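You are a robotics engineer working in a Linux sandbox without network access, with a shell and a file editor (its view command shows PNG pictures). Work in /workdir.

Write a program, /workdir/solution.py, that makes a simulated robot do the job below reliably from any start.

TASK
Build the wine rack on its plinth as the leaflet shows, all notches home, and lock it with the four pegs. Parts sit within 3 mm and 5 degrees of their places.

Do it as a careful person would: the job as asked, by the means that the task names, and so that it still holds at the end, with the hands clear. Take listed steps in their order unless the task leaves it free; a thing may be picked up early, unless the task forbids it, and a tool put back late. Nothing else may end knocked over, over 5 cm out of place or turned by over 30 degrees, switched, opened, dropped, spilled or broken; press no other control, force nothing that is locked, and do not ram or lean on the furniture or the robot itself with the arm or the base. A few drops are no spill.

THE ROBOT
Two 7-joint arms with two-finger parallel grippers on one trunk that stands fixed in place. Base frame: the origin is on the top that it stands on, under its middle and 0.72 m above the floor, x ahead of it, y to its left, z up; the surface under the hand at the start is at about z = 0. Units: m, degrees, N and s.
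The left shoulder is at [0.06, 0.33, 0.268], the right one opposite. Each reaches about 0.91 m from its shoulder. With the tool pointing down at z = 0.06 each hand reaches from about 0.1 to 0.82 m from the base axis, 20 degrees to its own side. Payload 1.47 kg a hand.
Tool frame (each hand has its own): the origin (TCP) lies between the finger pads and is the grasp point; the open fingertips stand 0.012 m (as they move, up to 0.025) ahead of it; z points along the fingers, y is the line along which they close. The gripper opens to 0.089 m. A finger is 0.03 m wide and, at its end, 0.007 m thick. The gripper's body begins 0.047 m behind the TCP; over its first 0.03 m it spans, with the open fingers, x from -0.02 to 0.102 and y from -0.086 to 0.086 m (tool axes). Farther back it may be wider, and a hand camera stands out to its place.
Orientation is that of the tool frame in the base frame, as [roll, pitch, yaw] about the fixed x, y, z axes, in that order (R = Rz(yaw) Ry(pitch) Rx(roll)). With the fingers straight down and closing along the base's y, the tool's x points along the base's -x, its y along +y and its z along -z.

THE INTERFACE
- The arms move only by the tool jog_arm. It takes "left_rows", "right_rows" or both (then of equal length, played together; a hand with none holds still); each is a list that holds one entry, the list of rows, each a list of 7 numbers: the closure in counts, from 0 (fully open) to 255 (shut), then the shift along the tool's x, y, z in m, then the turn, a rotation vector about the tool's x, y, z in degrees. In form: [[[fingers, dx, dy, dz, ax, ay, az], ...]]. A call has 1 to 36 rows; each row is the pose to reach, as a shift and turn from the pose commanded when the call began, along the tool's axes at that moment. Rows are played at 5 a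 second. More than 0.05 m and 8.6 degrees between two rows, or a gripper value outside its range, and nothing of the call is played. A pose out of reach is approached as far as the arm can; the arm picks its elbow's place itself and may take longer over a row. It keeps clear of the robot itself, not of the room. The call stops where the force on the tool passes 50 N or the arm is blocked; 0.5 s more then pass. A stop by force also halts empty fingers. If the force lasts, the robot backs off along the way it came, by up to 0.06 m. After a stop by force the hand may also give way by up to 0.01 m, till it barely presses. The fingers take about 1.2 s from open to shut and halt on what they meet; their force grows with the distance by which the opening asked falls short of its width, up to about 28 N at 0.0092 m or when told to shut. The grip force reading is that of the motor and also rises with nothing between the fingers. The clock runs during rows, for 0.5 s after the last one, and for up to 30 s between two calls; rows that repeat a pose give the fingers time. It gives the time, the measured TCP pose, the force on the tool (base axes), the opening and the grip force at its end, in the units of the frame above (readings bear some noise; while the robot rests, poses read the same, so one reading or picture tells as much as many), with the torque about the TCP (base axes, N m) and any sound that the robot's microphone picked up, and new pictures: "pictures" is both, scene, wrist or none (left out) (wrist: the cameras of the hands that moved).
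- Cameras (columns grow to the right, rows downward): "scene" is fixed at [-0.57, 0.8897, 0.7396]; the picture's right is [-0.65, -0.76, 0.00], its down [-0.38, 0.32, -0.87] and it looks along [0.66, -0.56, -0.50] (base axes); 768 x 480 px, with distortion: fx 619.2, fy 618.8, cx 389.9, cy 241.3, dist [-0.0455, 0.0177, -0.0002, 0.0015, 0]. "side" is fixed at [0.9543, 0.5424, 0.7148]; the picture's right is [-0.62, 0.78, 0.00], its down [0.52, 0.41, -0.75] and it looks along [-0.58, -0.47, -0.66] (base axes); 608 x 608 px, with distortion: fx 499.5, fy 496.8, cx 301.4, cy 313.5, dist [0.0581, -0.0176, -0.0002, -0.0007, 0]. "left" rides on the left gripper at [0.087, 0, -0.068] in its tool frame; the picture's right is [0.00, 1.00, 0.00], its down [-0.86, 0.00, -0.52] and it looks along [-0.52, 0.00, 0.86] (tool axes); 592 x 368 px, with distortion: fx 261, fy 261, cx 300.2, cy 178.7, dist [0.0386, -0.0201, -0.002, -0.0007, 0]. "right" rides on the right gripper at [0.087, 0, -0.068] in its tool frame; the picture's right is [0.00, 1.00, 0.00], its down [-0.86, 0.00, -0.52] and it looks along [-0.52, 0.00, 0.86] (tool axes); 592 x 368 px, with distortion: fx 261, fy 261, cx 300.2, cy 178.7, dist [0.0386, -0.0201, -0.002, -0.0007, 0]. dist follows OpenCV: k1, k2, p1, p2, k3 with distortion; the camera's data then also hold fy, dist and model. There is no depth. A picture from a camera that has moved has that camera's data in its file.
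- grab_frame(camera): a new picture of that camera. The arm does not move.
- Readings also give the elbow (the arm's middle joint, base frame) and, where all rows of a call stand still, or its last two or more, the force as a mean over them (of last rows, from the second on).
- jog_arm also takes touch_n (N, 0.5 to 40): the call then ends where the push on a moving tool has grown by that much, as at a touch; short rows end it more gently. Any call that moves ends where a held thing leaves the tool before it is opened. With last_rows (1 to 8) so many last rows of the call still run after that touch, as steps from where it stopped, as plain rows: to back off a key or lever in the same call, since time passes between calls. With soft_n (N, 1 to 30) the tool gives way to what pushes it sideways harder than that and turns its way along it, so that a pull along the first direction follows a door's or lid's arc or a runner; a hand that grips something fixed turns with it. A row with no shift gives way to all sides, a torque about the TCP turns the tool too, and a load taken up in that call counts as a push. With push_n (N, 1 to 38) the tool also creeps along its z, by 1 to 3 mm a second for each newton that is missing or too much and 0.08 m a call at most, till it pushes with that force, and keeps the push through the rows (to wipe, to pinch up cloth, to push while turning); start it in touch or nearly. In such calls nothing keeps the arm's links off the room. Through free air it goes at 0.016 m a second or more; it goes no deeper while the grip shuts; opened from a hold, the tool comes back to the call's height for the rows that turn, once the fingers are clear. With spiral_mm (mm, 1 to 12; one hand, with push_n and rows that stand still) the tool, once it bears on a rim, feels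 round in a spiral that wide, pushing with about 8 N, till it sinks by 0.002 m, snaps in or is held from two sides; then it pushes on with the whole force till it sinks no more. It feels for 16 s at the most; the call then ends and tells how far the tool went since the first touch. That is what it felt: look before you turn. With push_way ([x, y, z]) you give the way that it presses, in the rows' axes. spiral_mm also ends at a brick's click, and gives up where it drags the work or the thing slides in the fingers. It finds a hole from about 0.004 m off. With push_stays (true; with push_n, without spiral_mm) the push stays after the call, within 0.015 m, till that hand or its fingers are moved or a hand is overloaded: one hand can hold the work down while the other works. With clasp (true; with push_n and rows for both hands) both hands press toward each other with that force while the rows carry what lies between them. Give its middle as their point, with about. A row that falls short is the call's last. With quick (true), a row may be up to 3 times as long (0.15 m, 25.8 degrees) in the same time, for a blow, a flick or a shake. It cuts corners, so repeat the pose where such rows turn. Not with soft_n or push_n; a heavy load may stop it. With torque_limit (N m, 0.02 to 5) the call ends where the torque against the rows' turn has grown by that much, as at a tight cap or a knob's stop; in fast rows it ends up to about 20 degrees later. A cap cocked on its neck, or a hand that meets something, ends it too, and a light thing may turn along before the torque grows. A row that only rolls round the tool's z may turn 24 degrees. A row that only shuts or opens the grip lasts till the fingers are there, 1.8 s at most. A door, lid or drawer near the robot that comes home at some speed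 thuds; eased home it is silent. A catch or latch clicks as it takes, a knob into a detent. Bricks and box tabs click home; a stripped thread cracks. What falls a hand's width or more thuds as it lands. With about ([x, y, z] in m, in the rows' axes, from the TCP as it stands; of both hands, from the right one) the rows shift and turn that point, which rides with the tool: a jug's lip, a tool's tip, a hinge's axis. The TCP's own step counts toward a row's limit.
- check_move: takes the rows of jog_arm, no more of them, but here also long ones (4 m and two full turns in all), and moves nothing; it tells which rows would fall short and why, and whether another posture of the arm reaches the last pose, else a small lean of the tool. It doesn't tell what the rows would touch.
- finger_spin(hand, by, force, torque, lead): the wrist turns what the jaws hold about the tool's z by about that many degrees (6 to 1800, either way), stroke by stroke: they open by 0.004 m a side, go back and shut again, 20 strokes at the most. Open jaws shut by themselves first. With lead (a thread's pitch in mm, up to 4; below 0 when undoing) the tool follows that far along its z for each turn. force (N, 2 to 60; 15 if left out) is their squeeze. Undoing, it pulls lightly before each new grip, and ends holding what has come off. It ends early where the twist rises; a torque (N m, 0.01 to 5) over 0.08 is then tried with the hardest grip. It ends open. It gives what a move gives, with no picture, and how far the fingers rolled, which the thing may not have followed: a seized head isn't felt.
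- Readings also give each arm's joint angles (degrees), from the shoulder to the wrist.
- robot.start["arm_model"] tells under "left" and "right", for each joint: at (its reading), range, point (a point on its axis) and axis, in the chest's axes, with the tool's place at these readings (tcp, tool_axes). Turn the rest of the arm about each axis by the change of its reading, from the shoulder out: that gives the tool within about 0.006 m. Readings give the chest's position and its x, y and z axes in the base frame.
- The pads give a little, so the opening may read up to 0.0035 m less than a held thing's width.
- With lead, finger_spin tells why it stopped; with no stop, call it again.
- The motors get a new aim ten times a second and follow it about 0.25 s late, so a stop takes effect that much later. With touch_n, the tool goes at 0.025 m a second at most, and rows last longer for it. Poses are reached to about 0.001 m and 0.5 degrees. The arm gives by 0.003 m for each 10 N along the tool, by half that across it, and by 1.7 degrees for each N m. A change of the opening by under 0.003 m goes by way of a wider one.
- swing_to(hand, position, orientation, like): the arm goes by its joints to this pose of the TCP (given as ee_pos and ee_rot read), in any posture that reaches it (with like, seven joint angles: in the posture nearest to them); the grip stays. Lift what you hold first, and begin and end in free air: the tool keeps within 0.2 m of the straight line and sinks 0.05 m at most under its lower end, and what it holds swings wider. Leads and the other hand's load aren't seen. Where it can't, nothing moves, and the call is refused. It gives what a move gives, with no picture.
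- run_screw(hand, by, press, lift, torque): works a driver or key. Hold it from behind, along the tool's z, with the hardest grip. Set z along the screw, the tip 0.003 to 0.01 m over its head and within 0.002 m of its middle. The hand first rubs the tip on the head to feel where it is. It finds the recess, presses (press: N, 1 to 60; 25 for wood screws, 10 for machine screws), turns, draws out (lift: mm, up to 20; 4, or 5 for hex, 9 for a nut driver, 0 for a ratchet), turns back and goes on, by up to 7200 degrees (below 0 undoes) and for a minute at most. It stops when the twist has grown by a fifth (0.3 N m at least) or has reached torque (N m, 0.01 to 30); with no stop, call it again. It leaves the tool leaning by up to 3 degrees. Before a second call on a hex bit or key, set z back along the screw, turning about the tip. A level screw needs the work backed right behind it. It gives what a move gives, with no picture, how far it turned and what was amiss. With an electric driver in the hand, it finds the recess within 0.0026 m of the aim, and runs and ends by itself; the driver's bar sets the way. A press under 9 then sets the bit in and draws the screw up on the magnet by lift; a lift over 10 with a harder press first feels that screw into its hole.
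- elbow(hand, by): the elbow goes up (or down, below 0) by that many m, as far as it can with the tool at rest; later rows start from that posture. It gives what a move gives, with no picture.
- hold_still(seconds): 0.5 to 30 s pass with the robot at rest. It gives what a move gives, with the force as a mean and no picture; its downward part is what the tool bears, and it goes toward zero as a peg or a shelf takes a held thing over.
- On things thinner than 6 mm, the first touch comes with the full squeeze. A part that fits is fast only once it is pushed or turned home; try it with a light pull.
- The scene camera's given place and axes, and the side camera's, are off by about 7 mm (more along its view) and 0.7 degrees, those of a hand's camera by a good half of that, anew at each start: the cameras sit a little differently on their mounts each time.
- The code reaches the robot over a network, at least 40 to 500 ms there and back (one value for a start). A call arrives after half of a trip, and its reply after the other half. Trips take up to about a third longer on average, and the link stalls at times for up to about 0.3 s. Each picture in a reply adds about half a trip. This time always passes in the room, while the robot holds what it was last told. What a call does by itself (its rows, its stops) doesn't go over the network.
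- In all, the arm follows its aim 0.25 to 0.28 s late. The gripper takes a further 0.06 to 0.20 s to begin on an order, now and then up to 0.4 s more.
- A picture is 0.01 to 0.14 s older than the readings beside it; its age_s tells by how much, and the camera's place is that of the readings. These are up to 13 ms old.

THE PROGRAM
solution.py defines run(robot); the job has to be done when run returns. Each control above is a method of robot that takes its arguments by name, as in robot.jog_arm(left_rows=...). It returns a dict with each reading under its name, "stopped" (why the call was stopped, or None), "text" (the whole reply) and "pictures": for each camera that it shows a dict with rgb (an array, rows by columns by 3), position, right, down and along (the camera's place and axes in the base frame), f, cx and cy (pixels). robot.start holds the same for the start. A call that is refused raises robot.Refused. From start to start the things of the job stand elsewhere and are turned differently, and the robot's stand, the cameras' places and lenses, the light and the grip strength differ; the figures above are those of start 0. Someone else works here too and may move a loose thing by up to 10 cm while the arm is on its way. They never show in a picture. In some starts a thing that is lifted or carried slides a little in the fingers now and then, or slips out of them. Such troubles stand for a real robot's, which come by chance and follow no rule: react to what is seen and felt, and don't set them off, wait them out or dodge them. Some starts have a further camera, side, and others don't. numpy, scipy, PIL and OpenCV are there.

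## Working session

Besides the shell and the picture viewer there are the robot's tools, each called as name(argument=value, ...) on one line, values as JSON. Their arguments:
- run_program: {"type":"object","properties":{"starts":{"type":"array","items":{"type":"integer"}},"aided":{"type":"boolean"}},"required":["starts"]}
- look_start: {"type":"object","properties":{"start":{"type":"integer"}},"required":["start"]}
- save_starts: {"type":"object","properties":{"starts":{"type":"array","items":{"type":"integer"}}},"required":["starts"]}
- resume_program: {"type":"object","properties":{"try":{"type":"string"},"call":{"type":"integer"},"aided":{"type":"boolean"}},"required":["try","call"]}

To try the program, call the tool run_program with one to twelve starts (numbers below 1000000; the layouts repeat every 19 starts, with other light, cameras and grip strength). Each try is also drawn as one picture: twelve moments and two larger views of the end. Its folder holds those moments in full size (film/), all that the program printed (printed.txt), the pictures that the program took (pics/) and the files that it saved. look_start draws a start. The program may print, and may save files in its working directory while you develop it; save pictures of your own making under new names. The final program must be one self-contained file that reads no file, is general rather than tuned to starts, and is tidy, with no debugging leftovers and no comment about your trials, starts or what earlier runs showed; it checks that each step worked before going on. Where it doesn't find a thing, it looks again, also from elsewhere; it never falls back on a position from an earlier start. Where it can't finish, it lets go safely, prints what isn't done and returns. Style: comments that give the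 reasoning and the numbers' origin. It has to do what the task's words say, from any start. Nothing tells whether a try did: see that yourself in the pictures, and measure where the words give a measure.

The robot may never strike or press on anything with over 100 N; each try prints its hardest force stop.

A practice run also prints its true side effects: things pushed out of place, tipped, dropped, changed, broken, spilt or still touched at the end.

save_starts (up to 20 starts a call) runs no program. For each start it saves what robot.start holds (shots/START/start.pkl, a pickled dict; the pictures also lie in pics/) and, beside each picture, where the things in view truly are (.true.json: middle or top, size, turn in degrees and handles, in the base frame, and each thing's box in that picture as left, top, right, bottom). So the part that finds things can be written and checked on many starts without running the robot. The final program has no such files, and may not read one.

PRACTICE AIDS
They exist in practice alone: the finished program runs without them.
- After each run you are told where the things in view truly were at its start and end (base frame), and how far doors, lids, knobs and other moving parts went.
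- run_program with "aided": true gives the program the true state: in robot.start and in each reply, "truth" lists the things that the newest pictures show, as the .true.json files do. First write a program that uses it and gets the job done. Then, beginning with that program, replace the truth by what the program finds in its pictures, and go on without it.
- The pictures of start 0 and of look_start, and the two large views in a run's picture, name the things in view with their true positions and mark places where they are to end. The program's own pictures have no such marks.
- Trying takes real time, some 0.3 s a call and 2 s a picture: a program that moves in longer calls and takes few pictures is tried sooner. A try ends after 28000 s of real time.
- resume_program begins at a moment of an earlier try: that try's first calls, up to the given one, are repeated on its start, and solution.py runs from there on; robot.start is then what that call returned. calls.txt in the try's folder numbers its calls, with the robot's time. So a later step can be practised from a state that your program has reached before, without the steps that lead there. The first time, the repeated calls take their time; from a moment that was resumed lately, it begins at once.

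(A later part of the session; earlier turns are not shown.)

```bash
cd /workdir; cat src/50_sight.py
```

```text
# ---------------------------------------------------------------- pictures

# Each material as a chain of (log R/G, log G/B, log G), from lit to shaded, less the same three for the table top.
# Taken against the table, they hold for any colour cast and exposure.
COLOURS = {
    "table": [(-0.04, -0.01, 0.4), (0, 0, 0), (0.01, 0.01, -0.45), (0.02, 0.05, -0.9), (0.03, 0.08, -1.4)],
    "yellow": [(-0.09, 0.14, 0.65), (-0.03, 0.22, 0.42), (0.07, 0.26, 0.2), (0.12, 0.30, -0.2), (0.15, 0.37, -0.5),
               (0.20, 0.45, -0.9), (0.26, 0.50, -1.4)],
    "red": [(0.30, 0.06, 0.05), (0.42, 0.16, -0.35), (0.52, 0.26, -0.9), (0.58, 0.34, -1.3), (0.67, 0.25, -1.9),
            (0.72, 0.12, -2.4)],
    "brown": [(0.09, -0.05, -0.55), (0.17, 0.02, -0.85), (0.25, 0.12, -1.2), (0.32, 0.22, -1.6), (0.30, 0.12, -2.3)],
    "grey": [(-0.22, -0.24, -0.3), (-0.20, -0.22, -0.8), (-0.15, -0.17, -1.3), (-0.06, -0.08, -2.0)],
    "white": [(-0.20, -0.22, 0.75), (-0.14, -0.14, 0.45), (-0.12, -0.10, 0.0)],
    "green": [(-0.46, -0.04, 0.1), (-0.50, 0.10, -0.6), (-0.45, 0.10, -1.3), (-0.19, 0.15, -0.9), (-0.19, 0.15, -0.4)],
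}
TONE_LOW, TONE_STEP, TONE_COUNT = np.array([-0.7, -0.45, -2.8]), np.array([0.025, 0.025, 0.15]), (64, 48, 26)


@functools.lru_cache(None)
def colour_tables(table):
    """For each material, how likely each cell of the tone space is to show it, given the table's tone.

    In a bright picture the channels run into white one by one: sharply in some cameras, in a bend in others."""
    spread, to_channels = np.array([0.035, 0.04, 0.22]), np.array([(1, 0, 0), (0, 0, -1), (1, 1, 1)])
    cells = np.indices(TONE_COUNT).reshape(3, -1).T * TONE_STEP + TONE_LOW + table
    level, far = np.minimum(np.exp(table @ to_channels) / 265, 0.97), []
    for chain in COLOURS.values():
        ratios, shown = np.exp(np.vstack([np.linspace(a, b, 12) for a, b in zip(chain, chain[1:])]) @ to_channels), []
        for sharpness in (30, 5):
            light = (ratios * level) ** sharpness / (1 - level ** sharpness)
            shown.append(tones(np.minimum(265 * (light / (1 + light)) ** (1 / sharpness) - 6, 255)))
        far.append(KDTree(np.vstack(shown) / spread).query(cells / spread, distance_upper_bound=10)[0])
    likely = np.exp(-1.5 * np.array(far))
    return dict(zip(COLOURS, (likely / (likely.sum(0) + math.exp(-9))).astype(np.float32)))


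# Brightness and two differences of hue. These count double at an edge, since shadows make none.
OPPOSED = np.array([(1 / 3, 1 / 3, 1 / 3), (0.82, -0.82, 0), (0.47, 0.47, -0.94)], np.float32).T


def tones(rgb):
    r, g, b = np.moveaxis(np.log(rgb.astype(np.float32) + 6), -1, 0)  # 6 counts tame the grain in the dark
    return np.stack([r - g, g - b, g], -1)


def sample(image, pixels):
    """The image's values at pixel positions of any array shape."""
    flat_pixels = pixels.reshape(-1, 2).astype(np.float32)
    padded = np.zeros((-(-len(flat_pixels) // 512) * 512 or 512, 2), np.float32)
    padded[:len(flat_pixels)] = flat_pixels
    values = cv2.remap(image, padded.reshape(-1, 512, 2), None, cv2.INTER_LINEAR)
    return values.reshape(len(padded), -1)[:len(flat_pixels)].reshape(pixels.shape[:-1] + image.shape[2:])


def box_corners(boxes):
    return np.stack([boxes[:, (0, 1, 2), pick] for pick in itertools.product((0, 1), repeat=3)], 1)


class Camera:
    """What is learnt about a hand's camera: its given place on the hand, how far it is off that, the table's tone."""

    def __init__(self):
        self.given, self.error, self.known, self.table = [], np.eye(4), False, None

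    @property
    def mount(self):
        """The tool's reading is noisier than the camera's, so their relation is averaged over all pictures."""
        first = self.given[0]
        return first @ twist(np.mean([untwist(inverse(first) @ t) for t in self.given], 0))

    def learn_table(self, views):
        """The table's tone is the commonest one near that of pale wood under warm light."""
        found = np.vstack([tones(view.smooth[:230:4, ::4] / 256).reshape(-1, 3) for view in views])
        found = found[found[:, 2] > 3.9]
        centre = np.array([0.23, 0.29])
        for window in (0.14, 0.11, 0.08, 0.06, 0.05, 0.04, 0.04):
            near = np.linalg.norm(found[:, :2] - centre, axis=1) < window
            if near.sum() > 50:
                centre = np.median(found[near, :2], axis=0)
                self.table = np.median(found[near], axis=0)
        if self.table is None:
            raise Trouble("no table top in the pictures")


class View:
    """A picture from a hand's camera, with how far it sees past the robot's own parts (`free`, in steps of DEPTH)."""

    DEPTH = 0.004

    def __init__(self, picture, camera, tool, gap, balls):
        self.camera = camera
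        self.given = pose(picture["position"], np.array([picture[k] for k in ("right", "down", "along")]).T)
        camera.given.append(inverse(tool) @ self.given)
        self.tool = self.given @ inverse(camera.mount)
        self.focal = np.array([picture["f"], picture.get("fy", picture["f"])])
        self.centre, self.dist = np.array([picture["cx"], picture["cy"]]), picture.get("dist", [0] * 5)
        self.smooth = cv2.GaussianBlur(picture["rgb"].astype(np.uint16) * 256, (0, 0), 0.7)
        self._cells = None
        self.free = np.full(self.smooth.shape[:2], 255, np.uint8)
        pixels, depth = self.project(balls[:, :3])
        for i in np.argsort(balls[:, 3] - depth):
            if depth[i] > balls[i, 3] and pixels[i, 0] > -1e4:  # toward the picture's edge a ball shows as an ellipse
                stretch = np.linalg.norm(balls[i, :3] - self.eye) / depth[i]
                radius = (balls[i, 3] + 0.004) * self.focal[0] / depth[i] * stretch ** 0.7
                front = np.clip((depth[i] - balls[i, 3] - 0.01) / self.DEPTH, 0, 254)
                cv2.circle(self.free, tuple(int(v) for v in pixels[i]), int(radius), int(front), -1)
        self.blot_boxes(self.free, self.tool, finger_boxes(gap), 0.0015 if camera.known else 0.006)
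        self.free[:2] = self.free[-2:] = self.free[:, :2] = self.free[:, -2:] = 0

    @property
    def clear(self):
        return self.free // 255

    def shows(self, pixels, depth):
        """Whether the robot leaves the sight free at some pixels, up to a depth."""
        column, row = np.moveaxis(pixels + 0.5, -1, 0).astype(np.int32)
        free = self.free.take(np.ravel_multi_index((row, column), self.free.shape, "clip"))
        return free > np.clip(depth / self.DEPTH, 0, 254)

    @property
    def pose(self):
        return self.given @ self.camera.error

    @property
    def eye(self):
        return self.pose[:3, 3]

    def project(self, points, where=None):
        """Pixels and depths of points (in the frame of `where`, if given); behind the camera, far off the picture."""
        local = apply(inverse(self.pose) if where is None else inverse(self.pose) @ where, points)
        depth = local[..., 2]
        x, y = local[..., 0] / np.maximum(depth, 1e-3), local[..., 1] / np.maximum(depth, 1e-3)
        k1, k2, p1, p2, k3 = self.dist
        r2 = np.minimum(x * x + y * y, 2.2)  # the lens model holds no farther than the picture's corners
        bend = 1 + r2 * (k1 + r2 * (k2 + r2 * k3))
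        pixels = np.stack([x * bend + 2 * p1 * x * y + p2 * (r2 + 2 * x * x),
                           y * bend + p1 * (r2 + 2 * y * y) + 2 * p2 * x * y], -1) * self.focal + self.centre
        pixels[depth < 0.01] = -1e5
        return pixels, depth

    def blot_boxes(self, mask, where, boxes, margin, above=-np.inf):
        """Clears the mask where boxes show, or only what of them is above a height."""
        corners = apply(where, box_corners(boxes + (-margin, margin)))
        pixels, depth = self.project(np.maximum(corners[corners[..., 2].max(1) > above], (-np.inf, -np.inf, above)))
        for corners, front in zip(pixels, depth > 0.01):
            if front.sum() > 2:
                cv2.fillConvexPoly(mask, cv2.convexHull(np.clip(corners[front], -5000, 5000).round().astype(np.int32)), 0)

    def mask_without(self, bodies, margin, above=-np.inf):
        mask = self.clear
        for body in bodies:
            self.blot_boxes(mask, body.pose, body.shape.boxes, margin, above)
        return mask

    def colour(self, name, pixels=None):
        """How likely the given pixels, or all, are to show a material."""
        if self._cells is None:
            cells = np.round((tones(self.smooth / 256) - self.camera.table - TONE_LOW) / TONE_STEP).astype(np.int32)
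            self._cells = np.ravel_multi_index(np.moveaxis(cells, -1, 0), TONE_COUNT, mode="clip").astype(np.int32)
        likely = colour_tables(tuple(self.camera.table))[name]
        if pixels is None:
            return likely.take(self._cells)
        column, row = np.moveaxis(pixels + 0.5, -1, 0).astype(np.int32)
        return likely.take(self._cells.take(row * self._cells.shape[1] + column, mode="clip"))

    def lit(self, name):
        """The same, weighted toward the bright top faces, which alone lie at one height in all pictures."""
        top = {"yellow": 0.35, "red": -0.3, "brown": -0.7}.get(name)
        if top is None:
            return self.colour(name)
        green = self.smooth[..., 1].astype(np.float32) / 256 + 6
        return self.colour(name) * np.minimum(green / math.exp(self.camera.table[2] + top), 1.1)


# ---------------------------------------------------------------- fitting shapes to the edges in pictures

def meets(eye, points, boxes):
    """At what share of the way from an eye to each point (n, 3) each box (m, 3, 2) is met, as (m, n); 1 if it isn't.

    Eye and points may also be given once for each box."""
    enter, leave = 0.0, 1.0
    for axis in range(3):
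        start = np.reshape(eye[..., axis], (-1, 1))
        scale = 1 / (points[..., axis] - start + 1e-12)
        a, b = (boxes[:, axis, :1] - start) * scale, (boxes[:, axis, 1:] - start) * scale
        enter, leave = np.maximum(enter, np.minimum(a, b)), np.minimum(leave, np.maximum(a, b))
    return np.where(enter < leave, enter, 1)


def expected(view, bodies, colour):
    """What a view would show of some bodies: how high the surface is at each pixel, and whether it has a colour."""
    size = view.free.shape[::-1]
    pixels = np.indices(np.array(size[::-1]) // 2).reshape(2, -1).T[:, None, ::-1] * 2 + 0.5  # half size will do
    lens = np.vstack([np.c_[np.diag(view.focal), view.centre], Z])
    rays = cv2.undistortPoints(pixels, lens, np.array(view.dist, float))[:, 0]
    ends = apply(view.pose, 2 * np.c_[rays, np.ones(len(rays))])
    share, coloured = np.ones(len(ends)), np.zeros(len(ends))
    for body in bodies:
        line = apply(inverse(body.pose), np.vstack([view.eye, ends]))
        near = np.flatnonzero(meets(line[0], line[1:], body.shape.bounds[None])[0] < share)
        met = meets(line[0], line[1:][near], body.shape.boxes).min(0)
        coloured[near[met < share[near]]] = body.shape.colour == colour
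        share[near] = np.minimum(share[near], met)
    height = view.eye[2] + share * (ends[:, 2] - view.eye[2])
    return [cv2.resize(image.reshape(size[1] // 2, -1).astype(np.float32), size) for image in (height, coloured)]


def in_sight(view, body, points, bodies):
    """Which points on a body the view shows: inside its mask and behind nothing."""
    seen = view.shows(*view.project(points, body.pose))
    if seen.any():
        blockers = [body] + [b for b in bodies if b is not body]
        poses = np.array([b.pose for b in blockers])
        ends = apply(body.pose, points[seen])
        line = np.vstack([view.eye, ends + 0.002 * unit(view.eye - ends)])  # stops short of the body's own skin
        local = (line - poses[:, None, :3, 3]) @ poses[:, :3, :3]
        near = meets(local[:, 0], local[:, 1:], np.array([b.shape.bounds for b in blockers])) < 1
        hidden = np.zeros(len(ends), bool)
        for i in np.flatnonzero(near.any(1)):
            boxes = blockers[i].shape.boxes + np.array([0.0004, -0.0004]) * (i == 0)
            hidden[near[i]] |= meets(local[i, 0], local[i, 1:][near[i]], boxes).min(0) < 1
        seen[seen] = ~hidden
    return seen


class Outline:
    """The edges of one body that one view should show, and what the picture shows across them."""

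    def __init__(self, view, body, bodies, leader=None):
        self.view, self.body, self.leader = view, body, leader or body
        eye = apply(inverse(body.pose), view.eye)
        marks = body.shape.marks_from(eye)
        facing = (unit(eye - marks[:, :3])[:, None] * marks[:, 6:].reshape(-1, 2, 3)).sum(2)
        keep = ~((facing > 0) & (facing < 0.12)).any(1)  # the two edges of a face seen that flat blur into one
        keep[keep] = in_sight(view, body, marks[keep, :3], bodies)
        self.marks, facing = marks[keep], facing[keep]
        self.crease = (facing > 0).all(1)
        normals = self.marks[:, 6:].reshape(-1, 2, 3)
        rise = normals @ body.pose[2, :3]
        # The face that counts is the one in sight, or of two the upper one, which is the brighter.
        first = np.where(self.crease, rise[:, 0] >= rise[:, 1], facing[:, 0] > 0)[:, None]
        face, rest = np.where(first, normals[:, 0], normals[:, 1]), np.where(first, normals[:, 1], normals[:, 0])
        self.off_face = unit(rest - face * (rest * face).sum(1, keepdims=True))
        self.shaded = self.crease & (abs(rise[:, 0] - rise[:, 1]) > 0.6)

    def measure(self, reach):
        """Looks `reach` pixels to both sides of each mark and keeps the three best edges there."""
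        view, where, points = self.view, self.body.pose, self.marks[:, :3]
        triples = np.array([points, points + 1e-4 * self.marks[:, 3:6], points + 1e-4 * self.off_face])
        (pixels, ahead, outside), depth = view.project(triples, where)
        normal = unit((ahead - pixels)[:, ::-1] * (1, -1))
        normal *= np.where(((outside - pixels) * normal).sum(1) < 0, -1, 1)[:, None]
        steps = np.arange(-2 * reach - 4, 2 * reach + 5) / 2
        across = pixels[:, None] + steps[:, None] * normal[:, None]
        rgb = sample(view.smooth, across).astype(np.float32)
        slope = (rgb[:, 4:-2] - rgb[:, 2:-4]) / (rgb[..., 1].mean(1)[:, None, None] + 20 * 256) @ OPPOSED
        strength = np.sqrt(np.einsum("nsc,nsc->ns", slope, slope))
        left, middle, right = strength[:, :-2], strength[:, 1:-1], strength[:, 2:]
        offsets = steps[4:-4] + 0.25 * np.clip((right - left) / np.maximum(2 * middle - left - right, 1e-6), -1, 1)
        own, clear = view.colour(self.body.shape.colour, across), view.shows(across, depth[0, :, None])
        inner, outer = own[:, :-8], own[:, 8:]
        fitting = np.where(self.crease[:, None], np.minimum(inner, outer), inner * (1 - 0.5 * outer))
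        weights = (middle >= left) & (middle > right) & clear[:, :-8] & clear[:, 8:]
        weights = weights * middle ** 2 / (middle ** 2 + 0.06 ** 2) * (0.15 + 0.85 * fitting)
        weights *= np.where(self.shaded[:, None] & (slope[:, 1:-1, 0] > 0), 0.2, 1)
        best = np.argsort(-weights, axis=1)[:, :3]
        self.offsets, self.weights = np.take_along_axis(offsets, best, 1), np.take_along_axis(weights, best, 1)
        # How each mark moves along its normal with a twist of the body that leads it, and with one of the camera.
        relation, points = inverse(view.pose) @ self.leader.pose, apply(inverse(self.leader.pose) @ where, points)
        local = apply(relation, points)
        pull = np.c_[normal, -(normal * local[:, :2]).sum(1) / local[:, 2]] * view.focal[0] / local[:, 2:]
        on_body = pull @ relation[:3, :3]
        self.rows = np.c_[on_body, np.cross(points, on_body), -pull, -np.cross(local, pull)]

    def wanted(self, motion, blur):
        """How far each mark should move after a motion of body and camera, and how sure that is."""
        share = self.weights * np.exp(-0.5 * ((self.offsets - (self.rows @ motion)[:, None]) / blur) ** 2)
        total = share.sum(1)
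        return (share * self.offsets).sum(1) / (total + 1e-9), total / (total + 0.15)


def play(along, across, up, roll, pitch, yaw):
    """How far a pose may be off, in mm and degrees about its own axes, as weights for a fit."""
    return np.diag(1 / np.r_[np.array([along, across, up]) / 1000, np.radians([roll, pitch, yaw])] ** 2)


def about(weights, relation):
    """Weights that were meant in another frame, for a body that has the pose `relation` in that frame."""
    r = relation[:3, :3]
    change = np.block([[r, np.cross(np.eye(3), relation[:3, 3]) @ r], [0 * r, r]])
    return change.T @ weights @ change


# The share of a body's marks that found an edge, their number, and the share among those that fix its least sure axis.
Match = collections.namedtuple("Match", "share count weakest")


def fit(priors, views, bodies, reach=6, cameras=False):
    """Moves bodies, and with `cameras` the cameras' mounts too, till their edges lie on those in the views.

    `priors` gives each body a pose that it is drawn to and the weights of that pull. Marks take all edges within
    reach into account at first and then ever fewer. Returns a Match for each body."""
    free = list(priors) + list({view.camera: None for view in views})
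    pulls = list(priors.values()) + [(np.eye(4), play(4, 4, 4, 0.4, 0.4, 0.4))] * (len(free) - len(priors))
    size = 6 * len(free) if cameras else 6 * len(priors)
    members = [(b, b) for b in priors] + [(b, b.base) for b in bodies if b.base in priors]
    weights, outlines = block_diag(*[w for _, w in pulls]), []
    for stage, near in enumerate((reach, max(3, reach // 2), 3)):
        if stage < 2:
            outlines = [o for o in (Outline(v, b, bodies, leader) for b, leader in members for v in views) if len(o.marks) > 3]
        slots = [np.r_[np.arange(6) + 6 * free.index(o.leader), np.arange(6) + 6 * free.index(o.view.camera)] for o in outlines]
        for outline in outlines:
            outline.measure(near)
        now = [thing.pose if thing in priors else thing.error for thing in free]
        off = np.concatenate([untwist(inverse(t) @ home) for t, (home, _) in zip(now, pulls)])
        motion = np.zeros(6 * len(free))
        for blur in np.geomspace(0.6 * near if stage < 2 else 1.0, 0.8 if stage < 2 else 0.6, 7 if stage < 2 else 3):
            normal, target = weights.copy(), weights @ off
            for outline, slot in zip(outlines, slots):
                wanted, sure = outline.wanted(motion[slot], blur)
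                weighted = outline.rows.T * sure / (1 + blur ** 2)
                normal[np.ix_(slot, slot)] += weighted @ outline.rows
                target[slot] += weighted @ wanted
            motion[:size] = np.linalg.solve(normal[:size, :size], target[:size])
        for thing, step in zip(free, motion.reshape(-1, 6)):
            if thing in priors:
                thing.pose = thing.pose @ twist(step)
            else:
                thing.error = thing.error @ twist(step)
    found = {body: [np.zeros((0, 4))] for body in priors}
    for outline, slot in zip(outlines, slots):
        found[outline.leader].append(np.c_[outline.wanted(motion[slot], 0.7)[1], unit(outline.rows[:, :3]) ** 2])
    found = {body: np.vstack(marks) for body, marks in found.items()}
    return {body: Match(m[:, 0].sum() / max(len(m), 1), len(m), ((m[:, 0] @ m[:, 1:] + 0.5) / (m[:, 1:].sum(0) + 1)).min())
            for body, m in found.items()}
```

```bash
cd /workdir; cat src/55_find.py
```

```text
# ---------------------------------------------------------------- finding things from scratch

class Map:
    """Level slices through a box of the room, on which the pictures are laid and averaged.

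    What really lies at a slice's height falls on the same place in all pictures; all else is smeared."""

    UNSEEN = 0.3

    def __init__(self, frame, half, cell):
        self.cell, self.shape = cell, tuple(8 * math.ceil(h / cell / 4) for h in half[::-1])
        self.frame = frame @ shift(*((1 - np.array(self.shape[::-1])) * cell / 2))
        rows, columns = np.indices(np.array(self.shape) // 8 + 2) * 8 - 4.5
        self.coarse = np.stack([columns * cell, rows * cell, 0 * rows], -1)

    def slice(self, views, images, masks, z, unseen=UNSEEN):
        total, count = np.full(self.shape, 0.3 * unseen, np.float32), np.full(self.shape, 0.3, np.float32)
        for view, image, mask in zip(views, images, masks):
            pixels = view.project(self.coarse + z * Z, self.frame)[0].astype(np.float32)
            pixels = np.ascontiguousarray(cv2.resize(pixels, None, fx=8, fy=8)[8:-8, 8:-8])
            seen = cv2.remap(mask, pixels, None, cv2.INTER_NEAREST)
            total += seen * cv2.remap(image, pixels, None, cv2.INTER_LINEAR)
            count += seen
        return total / count

    def place(self, row, column, yaw=0.0):
        return self.frame @ flat(column * self.cell, row * self.cell, 0, yaw)


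def rim_probes(shape, cell):
    """Pairs of points just inside and outside a thing's rim as seen from above, at the height of its top there."""
    if shape is LEAFLET:  # its rim is that of the slanted board
        rim = [(s * 0.2115, h, s, 0) for s in (-1, 1) for h in np.linspace(0.02, 0.285, 10)]
        rim += [(x, 0.1525 + s * 0.1525, 0, s) for s in (-1, 1) for x in np.linspace(-0.19, 0.19, 12)]
        points, outward = np.moveaxis(np.reshape(rim, (-1, 2, 2)) @ np.array([X, LEAFLET_UP]), 1, 0)
        return points - 0.012 * outward, points + 0.018 * outward
    lows, highs, low, high = shape.boxes[..., 0], shape.boxes[..., 1], shape.low[:2], shape.high[:2]
    inner, outer = [], []
    for axis, side in itertools.product((0, 1), (-1, 1)):
        length = (high - low)[1 - axis]
        for along in np.linspace(-1, 1, round(math.sqrt(length / 0.0004))) * (length / 2 - 1.6 * cell):
            point, out = (low + high) / 2, side * np.eye(2)[axis]
            point[1 - axis] += along
            point += out * ((high - low) / 2 - 1.6 * cell)
            under = ((lows[:, :2] <= point) & (point <= highs[:, :2])).all(1)
            if under.any():
                inner.append((*point, highs[under, 2].max()))
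                outer.append((*(point + out * 3.8 * cell), highs[under, 2].max()))
    return np.array(inner), np.array(outer)


def upright_candidates(shape, views, frame, half, known, count):
    """The likeliest poses of an upright thing within a rectangle, best first, with their scores (1 would be perfect)."""
    cell = {LEAFLET: 0.006, PLINTH: 0.005, **{holder: 0.004 for holder in HOLDERS}}.get(shape, 0.0025)
    inner, outer = rim_probes(shape, cell)
    middle = shape.middle * (1, 1, 0)
    probes = np.vstack([inner, outer]) - middle
    span = np.linalg.norm(probes[:, :2], axis=1).max()
    area = Map(frame, np.array(half) + span + 2 * cell, cell)
    raised = 0.003 * (shape in LAYERS)  # a part stands on the table or 6 mm higher, in a holder
    heights, level = np.unique(np.round((probes[:, 2] + raised) / (3 * cell)) * 3 * cell, return_inverse=True)
    images, masks = [v.lit(shape.colour) for v in views], [v.mask_without(known, 0.001) for v in views]
    volume = np.array([area.slice(views, images, masks, z) for z in heights])
    likely = volume[np.unique(level[:len(inner)])].max(0) > (0.25 if shape in HOLDERS else 0.35)
    border = math.ceil(span / cell) + 1
    rows, columns = np.array(np.nonzero(likely[border:-border, border:-border])) + border
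    starts, values = rows * area.shape[1] + columns, volume.ravel()
    best, best_yaw = np.zeros(len(rows)), np.zeros(len(rows))
    for yaw in np.arange(0, 360 if shape is LEAFLET else 180, math.degrees(2.4 * cell / span)):
        steps = np.round(apply(turn(Z, yaw), probes)[:, :2] / cell).astype(int)
        steps = (level * area.shape[0] + steps[:, 1]) * area.shape[1] + steps[:, 0]
        hopeful = np.flatnonzero(values.take(starts[:, None] + steps[:len(inner):6]).mean(1) > 0.3)
        found = values.take(starts[hopeful, None] + steps)
        score = found[:, :len(inner)].mean(1) - found[:, len(inner):].mean(1)
        better = hopeful[score > best[hopeful]]
        best[better], best_yaw[better] = score[score > best[hopeful]], yaw
    out = []
    while len(out) < count and len(best) and best.max() > 0.15:
        i = best.argmax()
        where = area.place(rows[i], columns[i], best_yaw[i])
        out.append((shift(z=raised) @ where @ shift(*-middle), best[i]))
        local = apply(turn(Z, -best_yaw[i]), np.c_[columns - columns[i], rows - rows[i], 0 * rows] * cell)
        best[(abs(local[:, :2]) < abs(probes[:, :2]).max(0)).all(1)] = 0
    return out


def tumbled_candidates(shape, views, frame, half, known, random):
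    """The likeliest poses of a part that may stand, lean or lie anyhow, best first, with their scores.

    A point in space speaks for the part where the pictures show its colour and no known thing explains that, and
    against it where one shows another colour. Random poses are then jogged toward the points that speak for it."""
    area = Map(frame, half, 0.004)
    images, floors = [], []
    for view in views:
        floor, explained = expected(view, known, shape.colour)
        likely, fresh = view.colour(shape.colour), 1 - cv2.dilate(explained, np.ones((5, 5)))
        images.append(fresh * np.minimum(2 * likely, 1) - 2 * np.maximum(1 - 4 * likely, 0))
        floors.append(np.where(view.clear, floor, np.inf))
    top = 0.12 + max(b.middle[2] for b in known if b.shape in LAYERS + (PLINTH,))
    volume = np.array([area.slice(views, images, [np.uint8(floor < z) for floor in floors], z, -0.2)
                       for z in np.arange(0, top, area.cell)])
    volume = np.pad(volume, 1, constant_values=-4)
    for body in known:  # nothing can be inside another thing
        relation = inverse(body.pose) @ area.frame @ shift(*[-area.cell] * 3)
        ends = apply(inverse(relation), box_corners(body.shape.bounds[None])[0])[:, ::-1] / area.cell
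        block = tuple(map(slice, *np.clip([ends.min(0), ends.max(0) + 1], 0, volume.shape).astype(int)))
        if body.shape in KIT and body.shape is not LEAFLET:
            volume[block][body.shape.distance(apply(relation, np.mgrid[block].T[..., ::-1] * area.cell)).T < 0] = -4
    hot = np.argwhere(volume > 0.25)[:, ::-1] * area.cell
    if len(hot) < 100:
        return []
    probes = random.uniform(shape.low, shape.high, (600, 3))
    probes = probes[shape.distance(probes) < 0][:250] - shape.middle

    def score(centres, turns):
        cells = (centres[:, None] + probes @ turns.transpose(0, 2, 1)) / area.cell + 0.5
        return volume.take(np.ravel_multi_index(cells.astype(int).T[::-1], volume.shape, "clip")).mean(0)

    a, b = hot[random.integers(len(hot), size=(2, 40000))]
    pairs = np.flatnonzero(abs(np.linalg.norm(b - a, axis=1) / shape.high[0] - 1.2) < 0.8)[:6000]
    along = unit(b - a)[pairs]
    across = unit(np.cross(along, random.normal(size=along.shape)))
    centres, turns = (a + b)[pairs] / 2, np.stack([along, across, np.cross(along, across)], -1)
    scores = score(centres, turns)
    for number in range(90):  # ever fewer poses take ever smaller steps, in the ways that the shape leaves unsure
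        keep = np.argsort(-scores)[:max(300, int(2000 * 0.94 ** number))]
        centres, turns, scores = centres[keep], turns[keep], scores[keep]
        steps = random.normal(size=(len(keep), 6)) * (random.random((len(keep), 6)) < 0.4) * 0.98 ** number
        steps *= np.r_[0.02, 0.005, 0.008, 0.012 / shape.high[2], 0.02 / shape.high[0], 0.008 / shape.high[0]]
        trial = centres + np.einsum("nij,nj->ni", turns, steps[:, :3]), turns @ Rotation.from_rotvec(steps[:, 3:]).as_matrix()
        found = score(*trial)
        better = found > scores
        centres[better], turns[better], scores[better] = trial[0][better], trial[1][better], found[better]
    out, taken = [], np.empty((0, len(probes), 3))
    for i in np.argsort(-scores):
        where = area.frame @ pose(centres[i] - area.cell, turns[i])
        if len(out) < 40 and (np.linalg.norm(taken - apply(where, probes), axis=2).mean(1) > 0.005).all():
            taken = np.vstack([taken, apply_all([where, where @ turn(Z, 180)], probes)])  # both ends are alike
            out.append((where @ shift(*-shape.middle), scores[i]))
    return out


def find_bench(views):
    """The rectangle that holds the most table top and the least green or floor, turned so that green lies where
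    the partition and the wall are."""
    area = Map(shift(0.45, 0, 0), (1.4, 1.4), 0.01)
    masks = [v.clear for v in views]
    green = area.slice(views, [v.colour("green") for v in views], masks, 0, 0)
    top = area.slice(views, [sum(v.colour(c) for c in ("table", "yellow", "red")) for v in views], masks, 0, 0)
    size, best = area.shape[0], (0, None)
    for yaw in range(0, 180, 2):
        turned = cv2.getRotationMatrix2D(((size - 1) / 2,) * 2, yaw, 1)
        sums = cv2.blur(cv2.warpAffine(top - 3 * green, turned, (size, size)), (131, 79))  # half the floor is pale
        _, score, _, at = cv2.minMaxLoc(sums)
        if score > best[0]:
            column, row = cv2.invertAffineTransform(turned) @ (*at, 1)
            best = score, area.place(row, column, yaw)
    if best[0] < 0.25:
        return None
    beyond = np.array([(x, 0.44, 0) for x in np.linspace(-0.6, 0.6, 25)] + [(0.72, y, 0) for y in np.linspace(-0.35, 0.35, 15)])
    return max((best[1], best[1] @ turn(Z, 180)),
               key=lambda t: sample(green, apply(inverse(area.frame) @ t, beyond)[:, :2] / area.cell).mean())


def peg_candidates(views, frame, half, known):
    """Pegs may lie, lean or stand on either end, so a head is sought first, as a yellow ball, and then the shaft's way from it."""
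    area = Map(frame, np.array(half) + 0.02, 0.0025)
    images, heights = [v.colour("yellow") for v in views], np.arange(0.009, 0.056, 0.007)
    # A yellow thing, or the leaflet's drawing of one, misleads from any height; others hide only what is lower.
    alike = [b for b in known if b.shape.colour == "yellow" or b.shape is LEAFLET]
    masks = [v.mask_without(alike, 0.002) & [v.mask_without(known, 0, z + 0.002) for z in heights] for v in views]
    radius = np.hypot(*np.mgrid[-7:8, -7:8]) * area.cell
    disc, ring = radius < 0.0075, (radius > 0.0125) & (radius < 0.0175)
    kernel = (disc / disc.sum() - ring / ring.sum()).astype(np.float32)
    heads = np.array([cv2.filter2D(area.slice(views, images, level, z, 0.1), -1, kernel)
                      for z, level in zip(heights, zip(*masks))])
    score = heads.max(0)
    peaks = np.argwhere((score > 0.25) & (score == cv2.dilate(score, np.ones((9, 9)))))
    ways = np.array([(math.cos(a) * math.cos(b), math.sin(a) * math.cos(b), math.sin(b))
                     for b in np.radians(np.arange(-88, 89, 8)) for a in np.arange(0, 6.28, 0.12 / math.cos(b))])
    out = []
    for row, column in sorted(peaks, key=lambda at: -score[tuple(at)])[:16]:
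        head = apply(area.place(row, column), heights[heads[:, row, column].argmax()] * Z)
        if any(body.distance(head[None])[0] < 0.002 for body in known):
            continue
        shafts = head + ways[:, None] * np.linspace(0.014, 0.042, 8)[:, None]
        total, count, level = 0.0, 0.6, abs(shafts[..., 2:] - heights).argmin(-1)
        for view, image, mask in zip(views, images, masks):
            pixels, (middle, depth) = view.project(shafts)[0], view.project(head[None])
            seen = mask.take(np.ravel_multi_index((level, *np.moveaxis(pixels + 0.5, -1, 0)[::-1].astype(int)), mask.shape, "clip"))
            seen = seen * (np.linalg.norm(pixels - middle, axis=-1) > 0.011 * view.focal[0] / depth)
            total, count = total + seen * sample(image, pixels), count + seen
        merit = (total / count).mean(1) - 20 * np.maximum(-0.002 - shafts[:, -1, 2], 0)  # no tip under the table
        for body in known:
            if body.distance(head[None])[0] < 0.045:
                inside = body.distance(shafts).min(1) < -0.003
                standing = (ways[:, 2] < -0.99) * (body.shape is BLOCK)  # in a hole of the block, with its shaft unseen
                merit = np.where(inside, 0.6 * standing, merit)
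        way = ways[merit.argmax()]
        across = unit(np.cross(Z, way))
        where = pose(head + 0.0065 * way, np.c_[across, np.cross(-way, across), -way])
        out.append((where, min(merit.max(), score[row, column])))
    return sorted(out, key=lambda item: -item[1])
```

```bash
cd /workdir; cat src/60_watch.py
```

```text
# ---------------------------------------------------------------- looking about

FLAT = play(15, 15, 0.2, 0.1, 0.1, 5)  # a thing that lies flat on the table
PROPPED = play(10, 10, 3, 1.5, 2.5, 4)  # a part, which may rest on a holder with one end
ROLLED = play(5, 5, 5, 15, 15, 1)  # a peg
ANYHOW = play(8, 8, 8, 8, 4, 4)  # a part that has fallen
SEATED = play(0.4, 0.4, 0.3, 0.4, 0.1, 0.2)  # a part in the rack, as far as the play in the notches allows
KIT = {LEAFLET: 1, PLINTH: 1, PANEL: 4, RAIL: 6, RUNNER: 2, BAR: 2, BLOCK: 1, **dict.fromkeys(HOLDERS, 1), PEG: 4}


def freedom(shape):
    return ROLLED if shape is PEG else PROPPED if shape in LAYERS else FLAT


def resting(body):
    """Weights for seeing once more a thing whose height and lean are known."""
    return about(play(10, 10, 0.5, 0.5, 0.5, 5), pose(rotation=body.pose[:3, :3]))


def out_of_bounds(*boxes):
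    """A body that no picture shows, to keep the arms off places where unknown things may be."""
    return Body(Shape("unseen", None, [], boxes), np.eye(4))


class Watcher(Mover):
    """Takes pictures with the hands' cameras and keeps the list of bodies true to them."""

    def __init__(self, robot):
        super().__init__(robot)
        self.cameras = {h: Camera() for h in HANDS}
        self.views = []  # those taken since a thing was last moved
        self.bench = None

    def all(self, shape):
        return [body for body in self.bodies if body.shape is shape]

    @property
    def plinth(self):
        return next(body for body in self.bodies + self.lost if body.shape is PLINTH)

    def look(self, hand):
        picture = self.robot.grab_frame(camera=hand)["pictures"][hand]
        behind_wrist = (self.arm_balls[hand][1] < 4).sum()
        centres, radii, _ = self.balls(other(hand), self.joints(other(hand)))
        balls = np.vstack([self.trunk, np.c_[centres[0], radii], self.balls_now(hand)[:behind_wrist]])
        view = View(picture, self.cameras[hand], self.tool(hand), self.gap(hand), balls)
        self.views.append(view)
        for holder, load in self.held.items():
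            if load:
                load[0].pose = (view.tool if holder == hand else self.tool(holder)) @ load[1]
        return view

    def visible(self):
        return [body for body in self.bodies if body.shape.colour]

    def best_fit(self, body, starts, views, weights, reach):
        """Fits a body from several poses, till one fit is plainly right, and leaves it at the best."""
        best = None
        for start in starts:
            body.pose = start
            match = fit({body: (start, weights)}, views, self.visible(), reach)[body]
            merit = match.share + 0.3 * match.weakest - 8 / (match.count + 1)  # a few marks find edges anywhere
            if best is None or merit > best[0]:
                best = merit, match, body.pose
            if match.share > 0.66 and match.weakest > 0.55 and match.count > 50:
                break
        _, match, body.pose = best
        return match

    def measure(self, body, views, weights, reach=6, guesses=()):
        """Fits a body to fresh views, from where it should be and from any other guesses at its pose.

        Returns whether they show it near one of these, or None if too little of it is in sight to tell."""
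        before = body.pose
        match = self.best_fit(body, [before, *guesses], views, weights, reach)
        self.note("  measure", body.shape.name, *match, inverse(before) @ body.pose)
        seen = None if match.count < 15 else bool(match.share > 0.42 and match.weakest > 0.25)  # good: 0.6 and 0.45
        if not seen:
            body.pose = before
        return seen

    def viewpoints(self, hand, points, sights, skip):
        """Postures with a free sight on some points, whose middle then lies 10 degrees over the picture's, clear of
        the fingers. A sight is the heading and the tilt of the view, a turn of the picture, and a distance."""
        mount, middle = self.cameras[hand].mount, np.mean(points, 0)
        lean = math.degrees(math.asin(-mount[0, 2])) - 10
        for heading, tilt, roll, distance in sights:
            slant = turn(Z, heading) @ turn(Y, -tilt) @ turn(Z, roll)
            tool = slant @ DOWN @ turn(Y, lean)
            eye = middle + distance * slant[:3, 2]
            tool[:3, 3] = eye - tool[:3, :3] @ mount[:3, 3]
            q = self.arms[hand].posture(tool)
            if q is None or abs(q[4]) > 100 or self.clearance(hand, q, load=self.held[hand])[0] < 0.025:
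                continue
            lines = np.linspace(eye, points, 16)[:-2].reshape(-1, 3)
            gaps = [body.distance(lines).min() for body in self.bodies if body.shape.colour and body not in skip]
            if min(*gaps, between_balls(lines[None], np.zeros(len(lines)), self.trunk)[0]) > 0.008:
                yield q, eye

    def look_at(self, point, distance, roll=0, tilts=(0, 20, 35, 50), hands=None, skip=(), headings=None):
        """A view of a point from about that far, by the nearer hand if it can; None if there is no way."""
        for hand in hands or sorted(HANDS, key=lambda h: np.linalg.norm(point - self.arms[h].shoulder)):
            outward = math.degrees(math.atan2(*(point - self.arms[hand].shoulder)[1::-1]))
            bearings = np.subtract(headings, outward) if headings else (0, 50, -50, 100, -100)
            sights = [(outward + bearing, tilt, roll + more - bearing, distance) for tilt in tilts
                      for bearing in (bearings if tilt else (0,)) for more in (0, 40, -40, 80, -80, 180)]
            for q, eye in itertools.islice(self.viewpoints(hand, point[None], sights, skip), 3):
                with contextlib.suppress(Blocked):
                    self.go(hand, q, sight=np.c_[np.linspace(eye, point, 5)[:4], np.linspace(0.05, 0.4 * distance, 4)])
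                    return self.look(hand)
        return None

    def lookouts(self, hand, points, normal, postures):
        """Postures from which the other hand can watch some points along a normal while this one goes through some
        postures. A hand's own camera looks along what it holds and can't tell a slide from a tilt; from the side,
        both show."""
        watcher, heading = other(hand), math.degrees(math.atan2(normal[1], normal[0]))
        centres, radii, on_arm = self.balls(hand, postures, load=self.held[hand])
        swept = np.c_[centres.reshape(-1, 3), np.tile(radii, len(centres))]
        arm = np.c_[centres[0], radii][:on_arm]
        options = itertools.product((0, 22, -22, 40, -40, 55, -55), (62, 50, 74, 38), (0, 90, -90, 180), (0.27, 0.35, 0.46, 0.6))
        options = sorted(options, key=lambda o: (o[0] / 35) ** 2 + ((o[1] - 62) / 22) ** 2 + abs(o[2]) / 400 + o[3] / 0.1)
        sights = [(heading + side + o[0], *o[1:]) for o in options for side in (0, 180)]
        for q, eye in self.viewpoints(watcher, points, sights, [self.held[hand][0]] + [b for b in self.bodies if b.base]):
            lines = np.linspace(eye, points, 12).reshape(1, -1, 3)
            if between_balls(*self.balls(watcher, q)[:2], swept)[0] > 0.04:
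                if between_balls(lines, np.zeros(lines.shape[1]), arm)[0] > 0.01:
                    yield q

    # ---- the first survey

    def find_room(self):
        """Finds the bench, and with it the wall. Till then the hands only rise, draw in and turn where they are."""
        for hand in HANDS:
            self.slide(hand, max(0.32 - self.tool(hand)[2, 3], 0.005) * Z, gap=OPEN, pace=0.04)  # the leaflet is 0.265 m tall
            out = (self.tool(hand)[:3, 3] - self.arms[hand].shoulder) * (1, 1, 0)
            inward = -unit(out) * max(np.linalg.norm(out) - 0.48, 0)  # farther out, not every turn can be reached
            self.slide(hand, inward + (0.42 - self.tool(hand)[2, 3]) * Z, pace=0.04)
            self.look(hand)
        for lean in (0, -25):  # the second round looks farther out
            for hand in HANDS:
                centre, arm = self.tool(hand)[:3, 3], self.arms[hand]
                postures = [arm.posture(flat(*centre, yaw) @ DOWN @ turn(Y, lean), self.joints(hand)) for yaw in (180, 90, -90, 0)]
                postures = sorted((q for q in postures if q is not None), key=lambda q: q[6] * -np.sign(self.joints(hand)[6]))
                for q in postures:
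                    if self.clearance(hand, self.steps(self.joints(hand), q), idle=True).min() > 0.01:
                        self._swing(hand, self.joints(hand), q)
                        self.look(hand)
            for camera in self.cameras.values():
                camera.learn_table([view for view in self.views if view.camera is camera])
            where = find_bench(self.views)
            if where is not None:
                self.bench = Body(BENCH, where)
                fit({self.bench: (where, FLAT)}, self.views, [], 12)
                self.bodies.append(self.bench)
                return
        raise Trouble("the bench was not found")

    def scan(self, number):
        """Pictures of the whole bench from about 0.42 m; each round takes them from other places and sides."""
        step = (0, 0.08, -0.08)[number % 3]
        spots = [apply(self.bench.pose, (x + step, y * (-1) ** i + step / 2, 0))
                 for i, x in enumerate((-0.46, -0.16, 0.14, 0.44)) for y in (-0.19, 0.13)]
        for i, spot in enumerate(spots):
            self.look_at(spot, 0.44, (60, -60, 150)[(i + number) % (3 if number else 2)])

    def adopt(self, shape, views, frame, half):
        """Adds the things of a kind that are still missing, as far as the views show them within a rectangle."""
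        known = [b for b in self.lying_about() if shape is PEG or b.shape not in HOLDERS]
        lost = [b for b in self.lost if b.shape is shape]
        if shape is PEG:
            found = peg_candidates(views, frame, half, known)
        elif shape in LAYERS and lost:
            found = self.find_tumbled(shape, views, frame, half)
        else:
            found = upright_candidates(shape, views, frame, half, known, KIT[shape] + 2)
        if shape is HOLDERS[2] and self.all(PANEL):  # the panels hide most of their holder, so it is sought under them
            middle = np.mean([panel.middle for panel in self.all(PANEL)], 0)
            found.append((flat(*middle[:2], 0, yaw_of(self.all(PANEL)[0].pose) + 90), 0.3))
        # Real things score 0.45 or more and 0.6 of their marks find an edge; holders are dark and mostly covered.
        least_score, least_share = (0.2, 0.35) if shape in HOLDERS + (LEAFLET,) else (0.35, 0.58 if shape is PEG else 0.45)
        for where, score in sorted(found, key=lambda c: -c[1]):
            if len(self.all(shape)) >= KIT[shape] or score < least_score:
                break
            body = Body(shape, where)
            if self.overlaps(body):
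                continue
            first = shape is PLINTH and not any(camera.known for camera in self.cameras.values())
            share, count, _ = fit({body: (where, freedom(shape))}, views, known + [self.bench], 5 if shape in LAYERS else 9, first)[body]
            self.note("found", body, score, share, count)
            if share > least_share and count >= 30 and not self.overlaps(body):
                if lost:  # it stays the same body, with what is built on it and what is known of it
                    found_again = min(lost, key=lambda b: np.linalg.norm(b.middle - body.middle))
                    found_again.pose, body = body.pose, found_again
                    lost.remove(body)
                    self.lost.remove(body)
                self.bodies.append(body)

    def find_tumbled(self, shape, views, frame, half):
        """A list of the best pose for one more part of a kind and its score, if its edges bear that out."""
        found = tumbled_candidates(shape, views, frame, half, self.visible(), self.random)
        starts = [where for where, score in found if score > 0.1]
        if not starts:
            return []
        body = Body(shape, starts[0])
        match = self.best_fit(body, starts, views, ANYHOW, 9)
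        self.note("tumbled", shape.name, len(starts), found[0][1], *match, body.pose)
        if match.share < 0.55 or match.weakest < 0.4 or match.count < 80:  # wrong ones get a share of 0.5
            return []
        poses = body.pose, body.pose @ shift(z=shape.high[2]) @ turn(X, 180)
        if shape is PANEL:  # it has no top or bottom
            return [(max(poses, key=lambda where: where[2, 2]), match.share)]
        # Most edges fit either way up. Of the telling ones, 0.65 find an edge the right way up and 0.3 the wrong.
        probes = [Body(shape.telling, where) for where in poses]
        shares = [fit({probe: (probe.pose, SEATED)}, views, self.visible(), 3)[probe].share for probe in probes]
        self.note("  way up", shares)
        return [(poses[np.argmax(shares)], match.share)] * int(max(shares) > 0.5)

    def note(self, *what):
        pass

    def overlaps(self, body):
        """Whether the core of a body lies inside one that it could be mistaken for."""
        core = apply(body.pose, body.shape.balls[:, :3] if body.shape in LAYERS + (PEG,) else body.shape.boxes.mean(2))
        return any(b.distance(core).min() < (0 if b.shape is PEG else -0.002) for b in self.lying_about()
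                   if b is not body and (b.shape.colour == "grey") == (body.shape.colour == "grey"))

    def lying_about(self):
        """The things on the bench that are in neither hand."""
        held = [load[0] for load in self.held.values() if load]
        return [b for b in self.bodies if b.shape in KIT and b not in held and b.base not in self.lost]

    def settle(self, views):
        """Fits all things and both cameras' mounts together."""
        seen = self.visible()
        priors = {b: (flat(*b.pose[:2, 3], 0, yaw_of(b.pose)) if freedom(b.shape) is FLAT else b.pose, freedom(b.shape)) for b in seen}
        return fit(priors, views, seen, 5, cameras=True)

    def survey(self):
        """Finds every thing of the job. Till then the arms keep above the tallest there could be."""
        unseen = out_of_bounds((0.215, 2, -2, 2, -1, 0.275), (-2, 2, -2, 2, -1, 0.12))
        self.bodies.append(unseen)
        self.find_room()
        for number in range(3):
            self.scan(number)
            for shape, count in KIT.items():
                if len(self.all(shape)) < count:
                    self.adopt(shape, self.views, self.bench.pose, (0.65, 0.39))
                    if shape in (PLINTH, BLOCK) and self.all(PLINTH):
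                        self.settle(self.views)
            missing = [shape.name for shape, count in KIT.items() if len(self.all(shape)) < count and shape.colour != "grey"]
            if not missing:
                break
        if not self.all(LEAFLET) or not self.all(PLINTH):
            raise Trouble("not found: " + ", ".join(missing))
        self.bodies.remove(unseen)
        # The mounts' turn and shift can only be told apart with near pictures too, taken from opposite sides.
        for hand in HANDS:
            ends = [apply(self.plinth.pose, (s * 0.12, 0, PLINTH_TOP)) for s in (-1, 1)]
            end = min(ends, key=lambda point: np.linalg.norm(point - self.arms[hand].shoulder))
            for roll, tilts in ((80, (0, 20, 35, 50)), (-100, (0, 20, 35, 50)), (180, (35, 50))):
                self.look_at(end, 0.21, roll, tilts, [hand])
        self.settle(self.views)
        for camera in self.cameras.values():
            camera.known = True

    # ---- things that are not where they were

    def review(self):
        """Fits the loose things to the latest views, and gives up as lost those that should show there and don't."""
        for body in self.lying_about():
            if body.base is None and body.shape in LAYERS + (PLINTH, PEG):
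                before = body.pose
                share, count, weakest = fit({body: (before, resting(body))}, self.views, self.visible(), 4)[body]
                self.note("  review", body, share, count, weakest, inverse(before) @ body.pose)
                if count < 60:
                    body.pose = before
                elif share < 0.4 or weakest < 0.2:
                    body.pose = before
                    self.lose(body)

    def look_around(self, point):
        """Takes views of a place from above and from four sides, as far as the arms reach."""
        self.look_at(point, 0.38, skip=self.lying_about())
        for heading in (0, 90, 180, 270):
            self.look_at(point, 0.36, 0, (38, 25), skip=self.lying_about(), headings=[heading + a for a in (0, 25, -25)])

    def take_stock(self):
        """Finds what is lost in the latest views, and what else they show to have moved. Returns what was found."""
        found = []
        for number in range(6):
            missing = list(self.lost)
            for shape in {body.shape: None for body in missing}:
                self.adopt(shape, self.views, self.bench.pose, (0.65, 0.39))
            found += [body for body in missing if body not in self.lost]
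            if number and self.lost == missing:
                break
            self.review()
        return found

    def search(self):
        """Looks for the lost things: around where they were last known, then all over the bench, and closely where
        they turn up. Meanwhile the arms keep above a standing panel's height."""
        for hand in HANDS:
            self.withdraw(hand)
            if not self.held[hand] and self.clearance(hand, self.joints(hand), OPEN, idle=True)[0] > 0.005:
                self.step(hand, gap=OPEN)  # out of the picture's middle
        unseen = out_of_bounds((-2, 2, -2, 2, -1, 0.11))
        self.bodies.append(unseen)
        self.views, found, visited, scans = [], [], [], 0
        try:
            while len(visited) < 5:
                places = [body.middle * (1, 1, 0) + 0.03 * Z for body in self.lost + found]
                places = [place for place in places if all(np.linalg.norm(place - seen) > 0.14 for seen in visited)]
                if places:
                    visited.append(places[0])
                    self.look_around(places[0])
                elif self.lost and scans < 3:
                    self.scan(scans)
                    scans += 1
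                else:
                    break
                found += self.take_stock()
        finally:
            self.bodies.remove(unseen)
        if self.lost:
            raise Trouble("not found again: " + ", ".join(body.shape.name for body in self.lost))
```

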